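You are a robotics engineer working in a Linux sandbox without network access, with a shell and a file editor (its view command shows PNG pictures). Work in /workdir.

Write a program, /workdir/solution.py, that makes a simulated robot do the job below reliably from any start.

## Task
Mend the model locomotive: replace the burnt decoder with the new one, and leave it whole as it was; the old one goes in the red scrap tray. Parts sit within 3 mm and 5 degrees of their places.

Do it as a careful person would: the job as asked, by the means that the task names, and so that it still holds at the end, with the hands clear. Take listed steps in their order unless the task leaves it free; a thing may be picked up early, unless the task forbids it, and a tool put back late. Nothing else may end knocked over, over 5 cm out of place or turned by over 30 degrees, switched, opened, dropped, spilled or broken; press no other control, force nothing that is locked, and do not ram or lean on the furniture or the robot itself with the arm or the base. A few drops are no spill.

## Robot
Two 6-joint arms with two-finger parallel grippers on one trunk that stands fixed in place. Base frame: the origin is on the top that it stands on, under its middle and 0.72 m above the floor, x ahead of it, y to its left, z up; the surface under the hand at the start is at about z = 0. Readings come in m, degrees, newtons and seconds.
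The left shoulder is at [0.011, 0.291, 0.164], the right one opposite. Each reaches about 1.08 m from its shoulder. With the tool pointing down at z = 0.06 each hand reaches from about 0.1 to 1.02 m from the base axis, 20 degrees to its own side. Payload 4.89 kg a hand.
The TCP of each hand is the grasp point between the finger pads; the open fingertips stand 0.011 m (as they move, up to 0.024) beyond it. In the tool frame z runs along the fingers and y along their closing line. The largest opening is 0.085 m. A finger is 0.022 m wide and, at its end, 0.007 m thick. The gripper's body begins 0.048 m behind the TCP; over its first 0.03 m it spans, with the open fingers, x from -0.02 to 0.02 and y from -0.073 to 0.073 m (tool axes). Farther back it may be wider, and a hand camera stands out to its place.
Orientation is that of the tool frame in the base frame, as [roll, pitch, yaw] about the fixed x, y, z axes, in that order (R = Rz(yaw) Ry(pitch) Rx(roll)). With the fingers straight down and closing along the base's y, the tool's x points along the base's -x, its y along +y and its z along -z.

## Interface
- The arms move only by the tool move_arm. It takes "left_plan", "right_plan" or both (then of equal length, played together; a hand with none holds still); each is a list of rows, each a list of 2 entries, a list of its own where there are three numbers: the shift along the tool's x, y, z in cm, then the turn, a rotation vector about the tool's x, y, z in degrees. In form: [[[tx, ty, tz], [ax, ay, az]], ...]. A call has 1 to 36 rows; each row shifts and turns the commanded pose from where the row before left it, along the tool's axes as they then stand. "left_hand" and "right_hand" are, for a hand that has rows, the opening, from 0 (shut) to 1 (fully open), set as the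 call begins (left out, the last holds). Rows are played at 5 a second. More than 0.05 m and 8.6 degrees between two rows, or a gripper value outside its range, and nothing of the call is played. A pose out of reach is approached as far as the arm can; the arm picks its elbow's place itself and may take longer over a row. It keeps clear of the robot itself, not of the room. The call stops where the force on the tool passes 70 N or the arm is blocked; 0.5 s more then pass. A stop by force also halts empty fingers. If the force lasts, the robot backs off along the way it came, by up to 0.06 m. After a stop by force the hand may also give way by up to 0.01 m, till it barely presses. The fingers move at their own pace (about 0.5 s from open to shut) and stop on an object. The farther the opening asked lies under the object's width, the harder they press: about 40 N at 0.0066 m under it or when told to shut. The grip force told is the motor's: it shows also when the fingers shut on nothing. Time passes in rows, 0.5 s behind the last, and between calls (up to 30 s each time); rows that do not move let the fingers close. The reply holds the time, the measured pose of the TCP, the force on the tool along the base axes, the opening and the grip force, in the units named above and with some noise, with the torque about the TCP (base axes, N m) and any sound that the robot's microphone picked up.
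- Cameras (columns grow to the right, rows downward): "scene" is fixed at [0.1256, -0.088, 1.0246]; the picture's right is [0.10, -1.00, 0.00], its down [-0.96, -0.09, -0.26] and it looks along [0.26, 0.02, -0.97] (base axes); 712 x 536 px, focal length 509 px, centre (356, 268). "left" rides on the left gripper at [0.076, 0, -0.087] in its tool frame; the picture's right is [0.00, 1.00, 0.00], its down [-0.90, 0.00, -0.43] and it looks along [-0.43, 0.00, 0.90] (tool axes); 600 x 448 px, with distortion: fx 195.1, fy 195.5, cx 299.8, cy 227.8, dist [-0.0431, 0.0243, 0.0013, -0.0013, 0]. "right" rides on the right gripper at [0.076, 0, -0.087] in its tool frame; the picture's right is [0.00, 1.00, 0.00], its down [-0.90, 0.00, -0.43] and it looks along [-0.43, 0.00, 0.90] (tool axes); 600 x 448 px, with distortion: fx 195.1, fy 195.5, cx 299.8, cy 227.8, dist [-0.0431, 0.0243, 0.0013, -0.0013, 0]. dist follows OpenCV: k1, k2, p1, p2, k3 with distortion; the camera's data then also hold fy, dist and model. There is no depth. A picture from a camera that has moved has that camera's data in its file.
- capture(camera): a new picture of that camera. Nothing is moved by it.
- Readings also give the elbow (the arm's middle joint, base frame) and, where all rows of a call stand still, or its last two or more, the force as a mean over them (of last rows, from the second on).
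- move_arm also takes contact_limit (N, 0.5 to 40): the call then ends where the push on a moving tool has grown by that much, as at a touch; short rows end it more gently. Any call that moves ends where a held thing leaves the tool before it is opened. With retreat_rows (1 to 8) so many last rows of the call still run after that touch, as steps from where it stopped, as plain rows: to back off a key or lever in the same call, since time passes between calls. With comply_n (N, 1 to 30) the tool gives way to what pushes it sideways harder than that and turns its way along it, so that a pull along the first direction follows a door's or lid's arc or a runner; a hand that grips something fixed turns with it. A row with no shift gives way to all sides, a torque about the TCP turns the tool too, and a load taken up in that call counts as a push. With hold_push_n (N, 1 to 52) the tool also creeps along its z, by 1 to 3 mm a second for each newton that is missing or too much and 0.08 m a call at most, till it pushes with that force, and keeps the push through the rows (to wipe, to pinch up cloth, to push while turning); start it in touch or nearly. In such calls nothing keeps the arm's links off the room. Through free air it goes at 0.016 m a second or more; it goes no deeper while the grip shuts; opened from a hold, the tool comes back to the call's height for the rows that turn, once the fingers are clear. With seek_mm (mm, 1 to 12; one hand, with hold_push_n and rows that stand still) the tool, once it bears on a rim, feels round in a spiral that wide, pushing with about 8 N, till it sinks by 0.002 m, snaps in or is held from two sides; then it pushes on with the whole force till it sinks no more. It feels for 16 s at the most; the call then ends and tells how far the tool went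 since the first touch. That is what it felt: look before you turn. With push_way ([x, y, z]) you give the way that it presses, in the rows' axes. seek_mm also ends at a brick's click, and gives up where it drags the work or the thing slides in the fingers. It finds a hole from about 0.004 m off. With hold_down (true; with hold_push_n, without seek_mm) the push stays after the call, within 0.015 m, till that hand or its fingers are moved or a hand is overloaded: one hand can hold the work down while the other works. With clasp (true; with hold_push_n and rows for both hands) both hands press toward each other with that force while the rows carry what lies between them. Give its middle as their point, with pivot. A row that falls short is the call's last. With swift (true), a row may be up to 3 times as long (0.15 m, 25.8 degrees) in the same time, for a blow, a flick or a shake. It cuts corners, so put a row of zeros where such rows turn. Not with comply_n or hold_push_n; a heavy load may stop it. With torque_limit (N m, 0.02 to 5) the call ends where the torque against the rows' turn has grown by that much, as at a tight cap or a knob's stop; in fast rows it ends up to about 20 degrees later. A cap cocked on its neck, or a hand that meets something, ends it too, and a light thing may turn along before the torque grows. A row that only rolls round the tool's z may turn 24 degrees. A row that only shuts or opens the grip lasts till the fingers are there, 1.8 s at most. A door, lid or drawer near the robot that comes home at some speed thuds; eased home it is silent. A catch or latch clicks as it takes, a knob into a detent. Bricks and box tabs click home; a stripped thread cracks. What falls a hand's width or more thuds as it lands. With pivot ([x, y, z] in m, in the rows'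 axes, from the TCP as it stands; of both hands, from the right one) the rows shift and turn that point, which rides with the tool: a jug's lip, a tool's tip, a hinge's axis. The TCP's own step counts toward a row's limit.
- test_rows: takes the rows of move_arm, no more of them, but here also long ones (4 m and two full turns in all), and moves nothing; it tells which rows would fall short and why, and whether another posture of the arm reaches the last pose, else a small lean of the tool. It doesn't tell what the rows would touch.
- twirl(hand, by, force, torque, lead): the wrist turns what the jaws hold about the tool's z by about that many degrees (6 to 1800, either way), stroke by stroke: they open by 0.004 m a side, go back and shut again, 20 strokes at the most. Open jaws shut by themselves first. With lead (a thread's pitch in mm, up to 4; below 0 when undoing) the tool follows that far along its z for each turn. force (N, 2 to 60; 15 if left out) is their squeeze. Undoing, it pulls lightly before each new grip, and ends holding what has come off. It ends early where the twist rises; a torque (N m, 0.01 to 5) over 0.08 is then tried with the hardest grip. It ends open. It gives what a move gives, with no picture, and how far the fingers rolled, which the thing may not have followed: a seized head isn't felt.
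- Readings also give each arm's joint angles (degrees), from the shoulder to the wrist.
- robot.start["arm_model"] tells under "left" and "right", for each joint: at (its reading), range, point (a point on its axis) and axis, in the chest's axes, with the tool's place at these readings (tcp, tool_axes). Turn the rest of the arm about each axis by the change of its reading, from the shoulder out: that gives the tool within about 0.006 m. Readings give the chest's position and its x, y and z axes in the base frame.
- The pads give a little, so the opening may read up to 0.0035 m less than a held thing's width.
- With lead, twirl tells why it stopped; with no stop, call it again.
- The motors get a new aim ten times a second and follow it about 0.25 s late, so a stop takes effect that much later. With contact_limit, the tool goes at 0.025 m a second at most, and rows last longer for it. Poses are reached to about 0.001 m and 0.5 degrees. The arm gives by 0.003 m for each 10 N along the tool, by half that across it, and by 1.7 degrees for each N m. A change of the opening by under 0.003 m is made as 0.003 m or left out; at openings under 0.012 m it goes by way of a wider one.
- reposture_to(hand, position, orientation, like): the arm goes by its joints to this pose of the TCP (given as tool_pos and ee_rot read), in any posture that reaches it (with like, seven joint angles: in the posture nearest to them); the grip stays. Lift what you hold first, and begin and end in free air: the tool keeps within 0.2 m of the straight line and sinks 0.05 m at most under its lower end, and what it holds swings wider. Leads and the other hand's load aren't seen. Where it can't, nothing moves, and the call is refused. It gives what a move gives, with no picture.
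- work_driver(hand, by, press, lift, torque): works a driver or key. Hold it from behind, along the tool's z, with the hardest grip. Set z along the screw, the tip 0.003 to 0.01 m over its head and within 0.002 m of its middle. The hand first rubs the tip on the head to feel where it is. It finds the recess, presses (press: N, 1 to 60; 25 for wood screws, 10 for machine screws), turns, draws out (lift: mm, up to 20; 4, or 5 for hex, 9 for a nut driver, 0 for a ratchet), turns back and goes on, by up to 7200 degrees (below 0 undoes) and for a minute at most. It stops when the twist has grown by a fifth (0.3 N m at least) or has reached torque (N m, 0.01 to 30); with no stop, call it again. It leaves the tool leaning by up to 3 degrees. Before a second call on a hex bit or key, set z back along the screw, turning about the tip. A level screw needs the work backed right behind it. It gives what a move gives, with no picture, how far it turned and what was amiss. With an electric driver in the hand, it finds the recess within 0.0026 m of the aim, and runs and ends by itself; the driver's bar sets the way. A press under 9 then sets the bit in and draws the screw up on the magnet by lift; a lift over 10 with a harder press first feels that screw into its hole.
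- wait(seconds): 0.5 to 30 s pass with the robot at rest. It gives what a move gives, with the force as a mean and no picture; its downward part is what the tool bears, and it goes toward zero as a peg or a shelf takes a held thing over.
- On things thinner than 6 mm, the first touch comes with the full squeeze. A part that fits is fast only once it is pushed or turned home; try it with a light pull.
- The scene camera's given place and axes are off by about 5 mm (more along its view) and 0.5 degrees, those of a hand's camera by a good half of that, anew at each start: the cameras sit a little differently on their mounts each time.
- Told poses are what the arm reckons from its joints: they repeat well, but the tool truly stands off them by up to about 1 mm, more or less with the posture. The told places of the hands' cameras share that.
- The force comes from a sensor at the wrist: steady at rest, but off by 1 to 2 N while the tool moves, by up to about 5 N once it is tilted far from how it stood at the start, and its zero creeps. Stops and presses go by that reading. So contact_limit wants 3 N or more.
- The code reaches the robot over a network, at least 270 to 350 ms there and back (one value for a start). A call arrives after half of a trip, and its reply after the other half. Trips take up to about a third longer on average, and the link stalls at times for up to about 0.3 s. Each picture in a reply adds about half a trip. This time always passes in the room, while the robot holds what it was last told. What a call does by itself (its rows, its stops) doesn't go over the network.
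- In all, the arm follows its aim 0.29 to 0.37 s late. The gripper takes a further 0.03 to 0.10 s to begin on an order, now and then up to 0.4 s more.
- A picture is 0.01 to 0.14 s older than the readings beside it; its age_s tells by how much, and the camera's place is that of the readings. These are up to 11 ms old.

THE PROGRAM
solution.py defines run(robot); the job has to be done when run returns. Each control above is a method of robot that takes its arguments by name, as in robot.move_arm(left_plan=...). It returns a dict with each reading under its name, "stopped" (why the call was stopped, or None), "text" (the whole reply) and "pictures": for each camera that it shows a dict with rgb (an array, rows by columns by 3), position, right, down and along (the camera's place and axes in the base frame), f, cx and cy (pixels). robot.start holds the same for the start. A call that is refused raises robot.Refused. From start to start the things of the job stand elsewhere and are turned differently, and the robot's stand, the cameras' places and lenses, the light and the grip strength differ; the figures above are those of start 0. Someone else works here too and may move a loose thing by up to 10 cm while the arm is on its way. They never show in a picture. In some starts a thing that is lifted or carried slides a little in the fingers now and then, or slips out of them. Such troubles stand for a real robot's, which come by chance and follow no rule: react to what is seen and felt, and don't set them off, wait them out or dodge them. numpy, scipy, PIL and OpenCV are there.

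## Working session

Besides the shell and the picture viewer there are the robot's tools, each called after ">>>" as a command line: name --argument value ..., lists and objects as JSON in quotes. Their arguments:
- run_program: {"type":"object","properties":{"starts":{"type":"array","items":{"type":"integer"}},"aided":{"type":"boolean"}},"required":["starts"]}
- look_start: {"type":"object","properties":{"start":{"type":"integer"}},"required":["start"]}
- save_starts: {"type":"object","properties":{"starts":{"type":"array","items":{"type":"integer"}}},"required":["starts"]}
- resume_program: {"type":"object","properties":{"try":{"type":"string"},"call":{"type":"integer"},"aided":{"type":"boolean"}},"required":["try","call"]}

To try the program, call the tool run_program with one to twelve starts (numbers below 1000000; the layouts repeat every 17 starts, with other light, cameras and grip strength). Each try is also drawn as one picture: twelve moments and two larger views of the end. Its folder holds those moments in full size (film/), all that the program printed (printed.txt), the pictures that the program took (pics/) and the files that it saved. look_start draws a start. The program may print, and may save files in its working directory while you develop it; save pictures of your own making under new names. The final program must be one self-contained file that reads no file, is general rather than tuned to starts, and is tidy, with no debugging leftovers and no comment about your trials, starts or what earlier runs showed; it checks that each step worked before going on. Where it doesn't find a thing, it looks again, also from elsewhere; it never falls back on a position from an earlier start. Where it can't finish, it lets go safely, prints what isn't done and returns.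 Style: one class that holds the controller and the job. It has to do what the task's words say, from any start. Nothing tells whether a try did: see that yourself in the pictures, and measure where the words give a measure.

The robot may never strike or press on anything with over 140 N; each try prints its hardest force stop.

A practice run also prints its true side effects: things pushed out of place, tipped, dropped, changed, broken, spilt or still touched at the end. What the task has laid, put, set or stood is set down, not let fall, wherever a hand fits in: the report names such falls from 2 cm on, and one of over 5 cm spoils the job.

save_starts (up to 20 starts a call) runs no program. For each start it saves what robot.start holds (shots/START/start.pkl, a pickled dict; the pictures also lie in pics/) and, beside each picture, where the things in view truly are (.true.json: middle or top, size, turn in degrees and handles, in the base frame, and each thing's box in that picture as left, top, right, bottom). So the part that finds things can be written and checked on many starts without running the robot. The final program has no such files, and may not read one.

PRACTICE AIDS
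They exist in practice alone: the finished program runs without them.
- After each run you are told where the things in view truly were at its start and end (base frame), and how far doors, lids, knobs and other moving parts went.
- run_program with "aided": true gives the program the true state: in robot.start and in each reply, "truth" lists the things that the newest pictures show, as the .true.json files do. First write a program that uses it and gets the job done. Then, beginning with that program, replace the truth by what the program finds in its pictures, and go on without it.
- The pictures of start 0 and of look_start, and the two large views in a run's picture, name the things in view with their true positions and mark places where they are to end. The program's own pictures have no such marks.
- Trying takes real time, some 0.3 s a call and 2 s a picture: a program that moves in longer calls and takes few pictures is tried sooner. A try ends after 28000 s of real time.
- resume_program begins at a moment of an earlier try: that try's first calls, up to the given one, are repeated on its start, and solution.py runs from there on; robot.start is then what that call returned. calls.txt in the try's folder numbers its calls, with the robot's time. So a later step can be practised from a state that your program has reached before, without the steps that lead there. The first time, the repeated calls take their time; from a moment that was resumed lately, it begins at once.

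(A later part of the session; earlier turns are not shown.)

```bash
cd /workdir && cat src/1_motion.py
```

```text
    def __init__(self, robot):
        self.robot, self.state, self.arms = robot, robot.start, robot.start["arm_model"]
        self.chest = frame(self.state["chest position"], np.array(self.state["chest axes"]).T)
        self.camera = (inverse(self.tool()) @ self.camera_pose(self.state["pictures"]["left"]))[:3, 3]
        self.mount = np.eye(4)                     # how the camera truly sits, against its told place
        self.fixtures = {"mast": (np.eye(4), MAST)}
        self.idle_arm = self.arm_spheres("right", self.joints("right"))
        self.poses = {}                            # things at rest
        self.fitted = ["old decoder", "hood"]      # parts on the chassis
        self.held, self.in_hand, self.held_width = None, None, 0
        self.latched = False                       # whether the last sound of a catch was its snap

    # What is where

    def shape(self, name, ignore=()):
        """A thing's model; that of the chassis includes the parts on it."""
        if name != "chassis":
            return MODELS[name]
        extras = [(colour, rounding, np.add(limits, np.repeat(SEATS[part], 2)))
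                  for part in self.fitted if part not in ignore for colour, rounding, limits in MODELS[part].parts]
        return model(*MODELS[name].parts, *extras)

    def solids(self, ignore=()):
        things = [(pose, self.shape(name, ignore).boxes) for name, pose in self.poses.items() if name not in ignore]
        return things + list(self.fixtures.values())

    def seat(self, name):
        return self.poses["chassis"] @ frame(SEATS[name] * MM)

    def pose_of(self, name):
        return self.seat(name) if name in self.fitted else self.poses[name]

    # Kinematics and clearance

    def tool(self, hand="left"):
        axes = Rotation.from_euler("xyz", self.state[hand + "_ee_rot"], degrees=True).as_matrix()
        return frame(self.state[hand + "_tool_pos"], axes)

    def joints(self, hand="left"):
        return np.array(self.state[hand + "_joint angles"], float)

    def width(self):
        return self.state["left_gripper_width"]

    def chain(self, hand, angles):
        """The joints' points and axes and the tool's pose at these joint angles."""
        arm, pose, points, axes = self.arms[hand], self.chest, [], []
        for point, axis, change in zip(np.array(arm["point"]), np.array(arm["axis"]), angles - arm["at"]):
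            points.append(carried(pose, point))
            axes.append(pose[:3, :3] @ axis)
            turn = turned(axis * change)
            pose = pose @ frame(point - turn @ point, turn)
        return np.array(points), np.array(axes), pose @ frame(arm["tcp"], np.array(arm["tool_axes"]).T)

    def solve(self, goal, angles):
        """The left arm's joint angles, next to the given ones, that reach a pose; None if there are none."""
        for _ in range(25):
            points, axes, tool = self.chain("left", angles)
            miss = np.r_[goal[:3, 3] - tool[:3, 3], 0.3 * np.radians(turn_of(goal @ inverse(tool)))]
            if np.linalg.norm(miss) < 1.5 * MM:
                return angles
            jacobian = np.c_[np.cross(axes, tool[:3, 3] - points), 0.3 * axes]
            step = np.degrees(jacobian @ np.linalg.solve(jacobian.T @ jacobian + 1e-4 * np.eye(6), miss))
            angles = angles + step * min(1, 30 / np.abs(step).max())
        return None

    def posture(self, pose):
        """The left arm's joint angles at a pose, in its usual posture."""
        base = carried(self.chest, self.arms["left"]["point"][0])
        swing = -np.degrees(np.arctan2(pose[1, 3] - base[1], pose[0, 3] - base[0])) - 12
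        angles = self.solve(pose, np.array([swing, 10, 0, 105, 115, 90, wrapped(facing(pose) + swing)]))
        return None if angles is None else np.r_[angles[:6], wrapped(angles[6])]

    def arm_spheres(self, hand, angles):
        """Spheres (x, y, z, radius) that cover the arm down to the gripper's body."""
        points, axes, tool = self.chain(hand, angles)
        base, shoulder, _, elbow, wrist1, wrist2, wrist3 = points
        knuckle = elbow + axes[1] * ((shoulder - elbow) @ axes[1])
        links = [(base * [1, 1, 0], base, 0.075), (base, base + 1.15 * (shoulder - base), 0.065),
                 (shoulder, knuckle, 0.06), (knuckle, elbow, 0.065), (elbow, wrist1, 0.05),
                 (wrist1 + 0.15 * (wrist1 - wrist2), wrist2, 0.045), (wrist2, wrist3, 0.045),
                 (wrist3 - 0.02 * tool[:3, 2], carried(tool, -0.105 * Z), 0.045)]
        return np.vstack([np.linspace([*a, radius], [*b, radius], 2 + int(np.linalg.norm(b - a) / 0.04))
                          for a, b, radius in links[2 if hand == "left" else 0:]])

    def hand_spheres(self, opening):
        """Spheres in the tool frame that cover fingers, knuckles and camera."""
        tip, pad = reach_of_tips(opening), opening / 2
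        finger = [(x, pad + 0.0035, tip - back, 0.0035) for x in (-0.0075, 0, 0.0075) for back in (0.0035, 0.011, 0.019)]
        finger += [(x, pad + 0.009, tip - back, 0.009) for x in (-0.005, 0.005) for back in (0.031, 0.043)]
        finger += [(0, pad * 0.7 + 0.026, tip - 0.06, 0.018), (0, pad * 0.35 + 0.04, -0.068, 0.022)]
        body = [(0, 0, -0.068, 0.022), (*self.camera - 0.012 * Z, 0.032), (0.045, 0, -0.12, 0.025)]
        return np.vstack([finger, np.array(finger) * [1, -1, 1, 1], body])

    def hand_and_load(self, opening):
        spheres = self.hand_spheres(opening)
        return np.vstack([spheres, moved(self.in_hand, filled(MODELS[self.held]))]) if self.held else spheres

    def gap(self, spheres, solids):
        """The least distance of the spheres from the right arm and the solids."""
        centres = spheres[:, :3]
        gaps = [np.linalg.norm(centres[:, None] - self.idle_arm[:, :3], axis=2) - self.idle_arm[:, 3]]
        for pose, parts in solids:
            local = carried(inverse(pose), centres)[:, None]
            out = np.maximum(parts[:, 0] - local, local - parts[:, 1])
            gaps.append(np.linalg.norm(np.maximum(out, 0), axis=2) + np.minimum(out.max(2), 0))
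        return (np.hstack(gaps).min(1) - spheres[:, 3]).min()

    @staticmethod
    def lowest(pose, spheres):
        return (spheres[:, :3] @ pose[2, :3] - spheres[:, 3]).min() + pose[2, 3]

    def hand_room(self, pose, hand, solids):
        return min(self.gap(moved(pose, hand), solids), self.lowest(pose, hand) + MM)

    def arm_room(self, angles, solids):
        """The room around the left arm beyond a margin; far below 0 where its joints may not stand so."""
        if angles is None or angles[1] < -33 or not 20 < angles[5] < 160:
            return -1.0
        low, high = np.array(self.arms["left"]["range"]).T
        if np.any(((angles < low + 4) | (angles > high - 4)) & (high > low)):
            return -1.0
        spheres = self.arm_spheres("left", angles)
        return min(self.gap(spheres, solids), self.lowest(np.eye(4), spheres)) - 0.012

    def fits(self, pose, hand, margin, solids):
        return self.hand_room(pose, hand, solids) > margin and self.arm_room(self.posture(pose), solids) > 0

    # Motion

    def play(self, poses, hand="left", opening=None, **options):
        """Leads the tool through the poses and returns why it stopped early, or None."""
        steps = [inverse(a) @ b for a, b in zip([self.tool(hand)] + poses, poses)]
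        rows = [[(step[:3, 3] * 100).tolist(), turn_of(step).tolist()] for step in steps]
        if opening is not None:
            options[hand + "_hand"] = float(np.clip(opening / WIDE_OPEN, 0, 1))
        for first in range(0, len(rows), 36):
            self.state = self.robot.move_arm(**{hand + "_plan": rows[first:first + 36]}, **options)
            for sound in re.findall(r"snap|pop", " ".join(re.findall(r"heard:.*", self.state["text"]))):
                self.latched = sound == "snap"
            if self.held and self.width() < self.held_width - 5 * MM:
                name, self.held = self.held, None
                self.poses[name] = resting(name, self.tool() @ self.in_hand)
                raise Trouble(f"the {name} slipped out of the fingers")
            if self.state["stopped"]:
                return self.state["stopped"]
        return None

    def go(self, poses, **options):
        if self.play(poses, **options):
            raise Trouble(f"the arm was stopped ({self.state['stopped']})")

    def slide(self, goal, step=0.015, **options):
        self.go(between(self.tool(), goal, step) + [goal] * 2, **options)

    def settle(self, goal):
        """Comes to a pose in free air, to within a fraction of a millimetre."""
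        for _ in range(3):
            distance, angle = apart(self.tool(), goal)
            if distance > 0.2 * MM or angle > 0.25:
                self.slide(goal, 0.005)

    def feel_down(self, goal, beyond):
        """Lowers the tool to a pose and beyond till it touches. Returns how far above the pose it stopped."""
        near = raised(goal, min(8 * MM, self.tool()[2, 3] - goal[2, 3]))
        self.play(between(self.tool(), near, 3 * MM) + between(near, raised(goal, -beyond), MM), contact_limit=4)
        return self.tool()[2, 3] - goal[2, 3]

    def grip(self, opening):
        self.play([self.tool()] * 4, opening=opening)

    def route(self, goal, opening):
        """The lowest clear way to a pose: up, across and down. None if there is none."""
        start, hand, solids = self.tool(), self.hand_and_load(opening), self.solids()
        step = 0.025 if self.held else 0.035

        def room(pose, angles):
            return min(self.arm_room(angles, solids), self.hand_room(pose, hand, solids) - 0.012)

        def is_clear(legs):
            angles = self.joints()
            for poses, least in legs:
                for pose in poses:
                    angles = self.solve(pose, angles)
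                    if room(pose, angles) < max(least, -0.1):
                        return False
            return True

        at_start, at_goal = min(0, room(start, self.joints())) - MM, min(0, room(goal, self.posture(goal))) - MM
        if at_goal < -0.1:
            return None
        heights = np.arange(min(start[2, 3], goal[2, 3]), 0.46, 0.025)
        for least, height, inward, winding in product((0, min(at_start, at_goal)), heights, (0, 0.08, 0.16), (0, 1, -1)):
            up, over = (raised(end, max(0, height - end[2, 3])) for end in (start, goal))
            across = between(up, over, step, winding)
            if inward * np.pi / len(across) < 0.045 - step / 2:
                bulge = inward * np.sin(np.pi * np.arange(1, len(across) + 1) / len(across))
                across = [frame(-X * share) @ pose for pose, share in zip(across, bulge)]
                legs = [(between(start, up, step), at_start), (across, least), (between(over, goal, step), at_goal)]
                if is_clear(legs):
                    return [pose for poses, _ in legs for pose in poses + poses[-1:]]
        return None

    def travel(self, goal, opening=None):
        poses = self.route(goal, opening or self.width())
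        if poses is None:
            raise Trouble("there is no clear way for the arm")
        self.go(poses, opening=opening)

    def park_idle_arm(self):
        """Stands the right arm upright and turns its shoulder away from the work."""
        start = self.joints("right")
        folded = np.array([min(start[0], -30), -33, 0, 82, 49, 90, start[6]])
        away = np.r_[-140, folded[1:]]
        upright = np.array([-140, -8, 0, 26, 18, 90, start[6]])
        way = np.vstack([np.linspace(start, folded, 14), np.linspace(folded, away, 18), np.linspace(away, upright, 10)])
        poses = [self.chain("right", angles)[2] for angles in way]
        offset = inverse(poses[0]) @ self.tool("right")
        poses = [pose @ offset for pose in poses]
        if self.play(poses, "right"):
            reached = np.argmin(np.abs(way - self.joints("right")).max(1))
            self.play(between(self.tool("right"), poses[max(reached - 3, 0)], 0.03), "right")
        self.idle_arm = self.arm_spheres("right", self.joints("right"))
```

```bash
cd /workdir && cat src/2_vision.py
```

```text
    # Pictures

    def snapshot(self):
        """A picture from the hand's camera, with its colours sorted and its geometry."""
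        picture = self.robot.capture(camera="left")["pictures"]["left"]
        pad, tip = self.width() / 2 / MM, reach_of_tips(self.width()) / MM
        finger = [(-12.5, 12.5, pad - 0.5, pad + 16, tip - 40, tip + 1.5), (-21, 21, pad - 2, 85, -140, tip - 22)]
        mirrored = [(x0, x1, -y1, -y0, z0, z1) for x0, x1, y0, y1, z0, z1 in finger]
        screens = [(self.tool(), boxes(*finger, *mirrored, (-40, 40, -60, 60, -140, -62)))]
        lens = np.array([[picture["f"], 0, picture["cx"]], [0, picture.get("fy", picture["f"]), picture["cy"]], [0, 0, 1]])
        return SimpleNamespace(rgb=picture["rgb"].astype(np.float32), colours=sort_colours(picture["rgb"]), told=self.camera_pose(picture),
                               lens=lens, bend=np.array(picture.get("dist", np.zeros(5)), float), gripper=screens,
                               load=self.held and (self.held, self.tool() @ self.in_hand))

    @staticmethod
    def camera_pose(picture):
        axes = np.array([picture["right"], picture["down"], picture["along"]]).T
        return frame(picture["position"], Rotation.from_matrix(axes).as_matrix())

    def eye(self, view):
        return view.told @ self.mount

    def pixels(self, view, points, eye=None):
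        local = carried(inverse(self.eye(view) if eye is None else eye), points)
        x, y = np.moveaxis(local[..., :2] / np.maximum(local[..., 2:], MM), -1, 0)
        k1, k2, p1, p2, _ = view.bend
        r2 = x * x + y * y
        swell = 1 + k1 * r2 + k2 * r2 * r2
        bent = np.stack([x * swell + 2 * p1 * x * y + p2 * (r2 + 2 * x * x),
                         y * swell + 2 * p2 * x * y + p1 * (r2 + 2 * y * y)], -1)
        return bent * view.lens.diagonal()[:2] + view.lens[:2, 2]

    def rays(self, view, pixels):
        flat = cv2.undistortPoints(np.asarray(pixels, float).reshape(-1, 1, 2), view.lens, view.bend)[:, 0]
        directions = np.c_[flat, np.ones(len(flat))] @ self.eye(view)[:3, :3].T
        return directions / np.linalg.norm(directions, axis=1, keepdims=True)

    def on_level(self, view, pixels, height):
        """Where the rays through the pixels meet a level plane."""
        origin, rays = self.eye(view)[:3, 3], self.rays(view, pixels)
        return origin + rays * (height - origin[2]) / np.minimum(rays[:, 2:], -0.05)

    @staticmethod
    def unhidden(origin, points, screens):
        """Which points none of the screens, each a pose and its boxes, hides from the origin."""
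        seen = np.ones(len(points), bool)
        for pose, parts in screens:
            start = carried(inverse(pose), origin)
            seen &= cast(parts, start, carried(inverse(pose), points) - start).min(0, initial=1) > 0.985
        return seen

    def screens(self, view, name):
        """All that may hide the named thing in a picture."""
        load = [(view.load[1], MODELS[view.load[0]].boxes)] if view.load and view.load[0] != name else []
        return view.gripper + load + self.solids([name])

    # Finding things by their colours

    def blobs(self, name, view):
        """Middles of the patches of a thing's main colour that no other known thing explains, the largest first."""
        colour = MODELS[name].colours[0]
        mask = cv2.morphologyEx(view.colours[colour].astype(np.uint8), cv2.MORPH_OPEN, np.ones((2, 2)))
        if not len(rows):
            return []
        origin, ground = self.eye(view)[:3, 3], self.on_level(view, np.c_[columns, rows], 0)
        alike = [(pose, self.shape(other).boxes[[c == colour or other == "leaflet" for c in self.shape(other).colours]])
                 for other, pose in [*self.poses.items(), *filter(None, [view.load])] if other != name]
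        alike = [(pose, parts + [[-4 * MM], [4 * MM]]) for pose, parts in alike]
        keep = self.unhidden(origin, ground, view.gripper + alike + list(self.fixtures.values()))
        mask[rows, columns] = keep & (ground[:, 0] > -0.03) & (np.abs(ground[:, 1]) < 0.7)
        _, labels = cv2.connectedComponents(cv2.dilate(mask, np.ones((5, 5))))
        size = np.prod(np.diff(MODELS[name].boxes[0], axis=0)[0, :2])
        found = []
        for label in range(1, labels.max() + 1):
            spots = np.argwhere((labels == label) & (mask > 0))[:, ::-1]
            area = len(spots) * (origin[2] / view.lens[0, 0]) ** 2
            if 0.12 * size < area < 15 * size:
                found.append((len(spots), spots.mean(0)))
        return [middle for _, middle in sorted(found, key=lambda blob: -blob[0])]

    def samples(self, name, view, middle, radius, count):
        """Rays round a point, through pixels where nothing else hides the named thing, and the colours seen there."""
        origin = self.eye(view)[:3, 3]
        ball = middle + radius * np.array(list(product((-1, 0, 1), repeat=3))) / 1.2
        spots, limit = self.pixels(view, ball), np.array(view.rgb.shape[1::-1]) - 1
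        low, high = spots.min(0).clip(0, limit), spots.max(0).clip(0, limit)
        stride = max(1.0, np.sqrt(np.prod(high - low) / count))
        spots = np.mgrid[low[0]:high[0] + 0.5:stride, low[1]:high[1] + 0.5:stride].reshape(2, -1).T.astype(int)
        rays = self.rays(view, spots)
        depth = np.minimum(np.linalg.norm(middle - origin), origin[2] / np.maximum(-rays[:, 2:], 0.05))
        keep = self.unhidden(origin, origin + rays * (depth - 0.012), self.screens(view, name))
        seen = {colour: 2.0 * mask[spots[keep, 1], spots[keep, 0]] - 1 for colour, mask in view.colours.items()}
        return origin, rays[keep], {**seen, "any": np.zeros(keep.sum())}

    @staticmethod
    def agreement(shape, poses, sample):
        """For each pose: the sampled pixels that it gets right less those that it gets wrong, and all that it covers."""
        origin, rays, seen = sample
        starts = np.einsum("nji,nj->ni", poses[:, :3, :3], origin - poses[:, :3, 3])
        reaches = cast(shape.boxes, starts[:, None], rays @ poses[:, :3, :3])
        covered = np.isfinite(reaches.min(0))
        votes = np.array([seen[colour] for colour in shape.colours])[reaches.argmin(0), np.arange(len(rays))]
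        return (votes * covered).sum(1), covered.sum(1)

    def match(self, shape, seeds, samples, spread):
        """The pose that fits the colours best, found by varying the best seeds less and less."""
        poses, random = np.array(seeds), np.random.default_rng(0)
        for scale in (1, 0.7, 0.5, 0.35, 0.2, 0.1, 0):
            scores = sum(self.agreement(shape, poses, sample)[0] for sample in samples)
            best = poses[np.argsort(-scores)[:int(4 + 16 * scale)]]
            changes = random.normal(size=(len(best), 12, 6)) * spread * scale
            poses = np.array([*best, *[nudged(pose, change) for pose, some in zip(best, changes) for change in some]])
        return best[0]

    def likeness(self, name, pose, view, enough=20):
        """From 1, where a picture shows the thing just at that pose, down to -1; nearer to 0 the less is in sight."""
        shape = self.shape(name)
        sample = self.samples(name, view, pose[:3, 3], np.linalg.norm(shape.boxes, axis=2).max(), 2500)
        score, covered = self.agreement(shape, pose[None], sample)
        return score[0] / max(covered[0], enough)

    # Measuring things by their edges

    def outline(self, name, pose, view, reach):
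        """Seeks a thing's edges within reach (pixels) of where the pose puts them.

        Returns rows of: model point (3), the edge's normal in the picture (2), its place along that normal, a weight.
        """
        shape, eye = self.shape(name), self.eye(view)[:3, 3]
        origin, found = carried(inverse(pose), eye), [np.zeros((0, 7))]
        for index, ((colour, rounding, _), box) in enumerate(zip(shape.parts, shape.boxes)):
            is_flat = box[1, 2] - box[0, 2] < MM
            if rounding is None or (is_flat and origin[2] - box[1, 2] < 0.25 * np.linalg.norm(origin - box.mean(0))):
                continue
            points, outward, along = self.silhouette(box, rounding * MM, origin, view.lens[0, 0])
            pixel = np.linalg.norm(points - origin, axis=1, keepdims=True) / view.lens[0, 0]
            screens = [(pose, np.delete(shape.boxes, index, 0)), *self.screens(view, name)]
            spots = self.pixels(view, carried(pose, points))
            seen = np.all((spots > reach + 4) & (spots < np.array(view.rgb.shape[1::-1]) - reach - 5), 1)
            for side in (-1.5, 1.5):
                seen &= self.unhidden(eye, carried(pose, points + side * pixel * outward), screens)
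            if seen.any():
                points, spots = points[seen], spots[seen]
                tangents = self.pixels(view, carried(pose, points + along[seen] * MM)) - spots
                normals = tangents[:, ::-1] * [1, -1] / np.linalg.norm(tangents, axis=1, keepdims=True)
                away = self.pixels(view, carried(pose, points + outward[seen] * MM)) - spots
                normals *= np.sign(np.sum(normals * away, 1, keepdims=True))
                offsets, weights = self.steepest_fall(view.rgb @ np.float32(TINTS[colour]), spots, normals, reach)
                weights /= 1 + (0.3 * rounding * MM / pixel[seen, 0]) ** 2
                found.append(np.c_[points, normals, np.sum(spots * normals, 1) + offsets, weights])
        return np.vstack(found)

    @staticmethod
    def silhouette(box, rounding, origin, focal):
        """Points on the outline of a rounded box seen from the origin, with their outward and along-edge directions."""
        core = box + [[rounding], [-rounding]]
        facing, rows = np.array([origin < core[0], origin > core[1]]), [np.zeros((0, 9))]
        for (a, b, c), side_b, side_c in product(((0, 1, 2), (1, 2, 0), (2, 0, 1)), (0, 1), (0, 1)):
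            ends = core.copy()
            ends[:, b], ends[:, c] = core[side_b, b], core[side_c, c]
            sight = (ends - origin) / np.linalg.norm(ends - origin, axis=1, keepdims=True)
            length = focal * np.linalg.norm(sight[1] - sight[0])
            if facing[side_b, b] != facing[side_c, c] and length > 6:
                line = ends[0] + np.linspace(2.2 / length, 1 - 2.2 / length, int(min(length / 2, 40)))[:, None] * (ends[1] - ends[0])
                normal = np.cross(np.eye(3)[a], line[0] - origin)
                normal *= np.sign(normal @ (line[0] - box.mean(0))) / np.linalg.norm(normal)
                rows.append(np.c_[line + rounding * normal, np.tile(np.r_[normal, np.eye(3)[a]], (len(line), 1))])
        return np.hsplit(np.vstack(rows), 3)

    @staticmethod
    def steepest_fall(image, spots, normals, reach):
        """How far along each normal the image falls most steeply, and a weight for how clearly."""
        steps, rows = np.arange(-reach - 2, reach + 2.01, 0.25), np.arange(len(spots))
        grid, tangents = spots[:, None] + steps[:, None] * normals[:, None], normals[:, None, ::-1] * [1, -1]
        profile = np.mean([cv2.remap(image, np.float32(grid + k * tangents), None, cv2.INTER_CUBIC) for k in (-0.8, 0, 0.8)], 0)
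        fall = -4 * ndimage.gaussian_filter1d(profile, 2.4, axis=1, order=1, mode="nearest")
        is_peak = (fall[:, 1:-1] >= fall[:, :-2]) & (fall[:, 1:-1] >= fall[:, 2:])
        peak = 1 + np.argmax(is_peak * fall[:, 1:-1] * np.exp(-0.5 * (steps[1:-1] / (reach + 1)) ** 2), 1)
        left, top, right = (fall[rows, peak + k] for k in (-1, 0, 1))
        offsets = steps[peak] + 0.125 * ((left - right) / np.minimum(left - 2 * top + right, -1e-6)).clip(-1, 1)
        return offsets, ((top - 4) / 10).clip(0, 1) * (np.abs(offsets) < reach)

    def fit(self, name, pose, views, spread, axes=np.eye(3), mount_spread=np.zeros(6), reach=5):
        """Refines a pose, and the camera's mount if it has a spread, by the thing's edges.

        Returns the pose and the share of the edges that it meets in the picture where that is least.
        """
        spreads, mount, change = np.r_[spread, mount_spread], self.mount, np.zeros(12)

        def placed(change):
            return nudged(pose, (change * spreads)[:6], axes), nudged(mount, (change * spreads)[6:])

        def misses(change):
            thing, camera = placed(change)
            return np.concatenate([np.sum(self.pixels(view, carried(thing, rows[:, :3]), view.told @ camera) * rows[:, 3:5], 1)
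                                   - rows[:, 5] for view, rows in zip(views, edges)])

        for reach in np.geomspace(reach, 1.5, 5):
            edges = [self.outline(name, placed(change)[0], view, reach) for view in views]
            trust = np.concatenate([rows[:, 6] for rows in edges])
            slopes = np.array([(misses(change + 0.01 * unit) - misses(change)) / 0.01 for unit in np.eye(12)])
            for _ in range(4):
                miss = misses(change)
                weighted = slopes * trust / (1 + (5 * miss / reach) ** 2)
                change -= np.linalg.solve(weighted @ slopes.T + np.eye(12), weighted @ miss + change)
            self.mount = placed(change)[1]
        met = np.split((np.abs(misses(change)) < 0.8) & (trust > 0.05), np.cumsum([len(rows) for rows in edges])[:-1])
        return placed(change)[0], min(some.sum() / max(len(some), 10) for some in met)

    # Recognising things

    def recognise(self, name, views):
        """Finds a thing in the pictures, as near to its last known place as it can. Returns whether it did."""
        shape, known, is_loose = self.shape(name), self.poses.get(name), name in SEATS
        leads = [(view, self.rays(view, spots)) for view in views if (spots := self.blobs(name, view))]
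        height = 0.08 if name == "chassis" else 0.015
        places = [origin + ray * (height - origin[2]) / ray[2]
                  for view, rays in leads for ray in rays for origin in [self.eye(view)[:3, 3]]]
        if known is not None:
            places.sort(key=lambda place: np.linalg.norm(place[:2] - known[:2, 3]))
        places = [place for k, place in enumerate(places) if all(np.linalg.norm(place - other) > 0.02 for other in places[:k])]
        if name == "chassis" and known is not None:
            places.insert(0, known[:3, 3] + Z * height)
        radius = 1.3 * np.linalg.norm(shape.boxes[..., :2], axis=2).max()
        for place in places[:4]:
            turns = [turned(Z * yaw) for yaw in range(0, 360, 10)]
            if is_loose:
                place, spread = self.triangulate(leads, place), np.r_[[130 * radius] * 3, LOOSE[3:]]
                seeds = [frame(place, axes) for axes in [*turns, *Rotation.random(600, 0).as_matrix()]]
            else:
                spread = STANDING
                seeds = [frame(place * [1, 1, 0], axes) @ frame(X * shift) for axes in turns for shift in (0, 0.2 * radius, 0.4 * radius)]
            samples = [self.samples(name, view, place, radius, 600 if is_loose else 1200) for view in views]
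            pose = self.match(shape, seeds, samples, spread)
            if is_loose:
                pose = self.which_way_up(name, pose, views)
            if name in TWINS:
                scores = [sum(self.agreement(MODELS[which], np.array([pose, pose @ HALF_TURN]), sample)[0] for sample in samples).max()
                          for which in (name, TWINS[name])]
                if scores[1] > 1.2 * scores[0]:
                    continue
            if min(self.likeness(name, pose, view) for view in views) > (0.4 if is_loose or name == "chassis" else 0.25):
                if known is not None and name not in ("chassis", "old decoder") and pose[:3, 0] @ known[:3, 0] < 0:
                    pose = pose @ HALF_TURN
                self.poses[name] = pose
                return True
        return False

    def which_way_up(self, name, pose, views):
        """A part looks much alike when rolled by quarter turns, so each is fitted and the likest is taken."""
        guesses = [pose @ frame(axes=turned(X * roll)) for roll in (0, 90, 180, 270)]
        guesses.append(frame(pose[:3, 3], turned(Z * heading(pose))))
        poses = [self.fit(name, guess, views, LOOSE)[0] for guess in guesses]
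        return max(poses, key=lambda pose: np.mean([self.likeness(name, pose, view) for view in views]) + 0.01 * pose[2, 2])

    def triangulate(self, leads, place):
        """The point where the rays to one patch cross, starting from a guess."""
        for _ in range(2):
            normal, right = 1e-3 * np.eye(3), 1e-3 * place
            for view, rays in leads:
                origin = self.eye(view)[:3, 3]
                across = min((np.eye(3) - np.outer(ray, ray) for ray in rays), key=lambda m: np.linalg.norm(m @ (place - origin)))
                if np.linalg.norm(across @ (place - origin)) < 0.07:
                    normal, right = normal + across, right + across @ origin
            place = np.linalg.solve(normal, right)
        return place

    def find_wall_and_leaflet(self, view):
        """The wall stands where the mat ends; the leaflet's foot is a white strip with mat before and beside it."""
        mat = cv2.morphologyEx(view.colours["green"].astype(np.uint8), cv2.MORPH_OPEN, np.ones((7, 7)))
        wall = np.percentile(self.on_level(view, np.argwhere(mat)[::7, ::-1], 0)[:, 0], 99.8)
        self.fixtures["wall"] = frame(X * wall), boxes((0, 500, -1000, 1000, 0, 1000))
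        sample = self.samples("leaflet", view, np.array([wall - 0.2, 0, 0]), 0.33, 12000)
        seeds = [frame((wall - back, y, 0), turned(Z * yaw))
                 for back, y, yaw in product(np.arange(0.18, 0.33, 0.02), np.arange(-0.3, 0.31, 0.05), (-20, -10, 0, 10, 20))]
        pose = self.match(LEAFLET_FOOT, seeds, [sample], np.array([10, 25, 0, 0, 0, 4]))
        score, covered = self.agreement(LEAFLET_FOOT, pose[None], sample)
        if score[0] > 0.4 * max(covered[0], 50):
            self.poses["leaflet"] = pose

    def read_label(self, views):
        """Turns the new decoder's pose so that its label reads along x. Returns how clear the reading was."""
        name, ink, verdict = "new decoder", lettering("DECODER"), 0
        grid = np.stack([*np.meshgrid(np.linspace(-11, 11, 89), np.linspace(4, -4, 33)), np.full((33, 89), 6)], -1) * MM
        for view in views:
            origin = carried(inverse(self.poses[name]), self.eye(view)[:3, 3])
            if origin[2] > 0.6 * np.linalg.norm(origin):
                pose, _ = self.fit(name, self.poses[name], [view], np.ones(6), reach=2)
                spots = np.float32(self.pixels(view, carried(pose, grid)))
                label = cv2.remap(view.rgb.mean(2), spots, None, cv2.INTER_CUBIC)
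                verdict -= np.sum(label * ink) / (label[8:-8, 6:-6].std() * 36 + 1)
        if verdict < 0:
            self.poses[name] = self.poses[name] @ HALF_TURN
        return abs(verdict)

    # Looking

    def glance(self, besides=None):
        """Takes a picture, and follows up the things in it that no longer stand where they were."""
        view = self.snapshot()
        for name in set(self.poses) - {"leaflet", besides}:
            if self.likeness(name, self.poses[name], view, 150) < -0.3:
                self.recognise(name, [view])
        return view

    def look_at(self, point, distance, name=None, earlier=()):
        """Takes a picture of a point from a clear place that is unlike those of the earlier pictures."""
        opening = self.width() if self.held else WIDE_OPEN
        hand, solids, yaw = self.hand_and_load(opening), self.solids(), facing(self.tool())
        aim = np.array([-0.05 if self.held == "hood" else -0.28, 0, 1])
        former = [(point - self.eye(view)[:3, 3]) / np.linalg.norm(point - self.eye(view)[:3, 3]) for view in earlier]

        def cost(option):
            far, swing, lean = option
            likeness = [abs(wrapped(yaw + swing - facing(view.gripper[0][0]))) for view in earlier]
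            return 4 * far + abs(swing) / 200 + lean / 40 - min([*likeness, 90]) / 50

        for far, swing, lean in sorted(product((1, 1.25, 1.6), range(-180, 180, 15), (-10, 5, 25)), key=cost):
            axes = pointing_down(yaw + swing, lean)
            sight = axes @ aim / np.linalg.norm(aim)
            eye = point - sight * distance * far
            pose = frame(eye - axes @ self.camera, axes)
            if (all(sight @ other < 0.96 for other in former) and self.fits(pose, hand, 0.02, solids)
                    and self.unhidden(eye, point[None], self.solids([name]))[0] and (poses := self.route(pose, opening))):
                self.go(poses, opening=None if self.held else opening)
                return self.glance(name)
        raise Trouble("there is no clear place to look from")

    def survey(self):
        """Looks over the whole mat from above."""
        for place, lean in (((0.29, -0.03, 0.36), -5), ((0.25, -0.18, 0.34), 5), ((0.27, 0.1, 0.36), -5)):
            self.travel(frame(place, pointing_down(0, lean)), WIDE_OPEN)
            view = self.glance()
            if "leaflet" not in self.poses:
                self.find_wall_and_leaflet(view)
            wanted = [name for name in ("chassis", "tray", "holder") if name not in self.poses]
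            if all([self.recognise(name, [view]) for name in wanted]) and "leaflet" in self.poses:
                return

    def search(self, name):
        """Looks for a thing, first at likely places and then all over the mat."""
        likely = [self.poses[other][:3, 3] for other in (name, "holder", "chassis", "tray") if other in self.poses]
        for x, y, _ in likely + list(product((0.2, 0.38, 0.56), (-0.4, -0.2, 0, 0.2), [0])):
            point = np.array([x, y, 0.015])
            level = max([0.015] + [0.115 for pose, _ in self.solids() if pose is self.poses.get("chassis")
                                   and np.linalg.norm(point - pose[:3, 3]) < 0.13])
            if self.gap(np.array([[x, y, 0.12, 0]]), self.solids()) > 0:
                if self.recognise(name, [self.look_at(point + Z * (level - 0.015), 0.22, name)]):
                    return
        raise Trouble(f"the {name} was not found")

    def examine(self, name, count):
        """Measures a thing from so many sides and returns the pictures. Follows it or searches if it has moved."""
        views, distance = [], {"chassis": 0.18, "tray": 0.2, "hood": 0.16}.get(name, 0.125)
        for _ in range(count + 4):
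            if name not in self.poses:
                self.search(name)
            middle = self.poses[name][:3, 3] + Z * {"chassis": 0.07, "tray": 0.02}.get(name, 0)
            views.append(self.look_at(middle, distance, name, views))
            if not self.recognise(name, views):
                views = views[-1:]
                if not self.recognise(name, views):
                    views = []
                    self.search(name)
            if len(views) == count:
                if name in SEATS:
                    self.measure_neighbours(name, views)
                return views
        raise Trouble(f"the {name} could not be measured")

    def measure_neighbours(self, name, views):
        """Refines the places of the things that stand near a loose part, as the fingers must pass between them."""
        for other in {"chassis", "tray", "holder"} & set(self.poses):
            pose = self.poses[other]
            seen = [view for view in views if self.likeness(other, pose, view, 400) > 0.3]
            if seen and apart(pose, self.poses[name])[0] < 0.15:
                if other == "tray":
                    samples = [self.samples(other, view, pose[:3, 3], 0.09, 3000) for view in seen]
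                    self.poses[other] = self.match(MODELS[other], [pose], samples, STANDING / 3)
                else:
                    self.poses[other], _ = self.fit(other, pose, seen, STANDING / 3, reach=7)

    def confirm(self, name, view):
        """Makes sure by a picture that a thing is still where it was measured, and refines its place."""
        pose = self.poses[name]
        if self.likeness(name, pose, view) > 0.2:
            if name == "tray":
                return
            refined, share = self.fit(name, pose, [view], STANDING * [0.3, 0.3, 0, 0, 0, 0.2])
            if share > 0.4:
                self.poses[name] = refined
                return
        raise Trouble(f"the {name} is no longer where it was")

    def check_load(self, view):
        """Measures how the held thing sits in the fingers; it may have slid."""
        name, tool = self.held, self.tool()
        pose = tool @ self.in_hand
        sample = self.samples(name, view, pose[:3, 3], 1.5 * np.linalg.norm(MODELS[name].boxes, axis=2).max(), 1500)
        slid = np.array([raised(pose, -drop) for drop in np.arange(0, 0.025, MM)])
        guess = slid[np.argmax(self.agreement(MODELS[name], slid, sample)[0])]
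        pose, share = self.fit(name, guess, [view], IN_HAND, tool[:3, :3], reach=4)
        if share > 0.4:
            self.in_hand = inverse(tool) @ pose
        return share > 0.4

    def calibrate(self):
        """Finds how the camera sits on its mount, from pictures all round the locomotive."""
        for _ in range(3):
            views = self.examine("chassis", 4)
            for reach in (10, 3):
                self.poses["chassis"], share = self.fit("chassis", self.poses["chassis"], views, STANDING,
                                                        mount_spread=MOUNT, reach=reach)
            if share > 0.55:
                return
            self.mount = np.eye(4)
        raise Trouble("the camera could not be calibrated")
```

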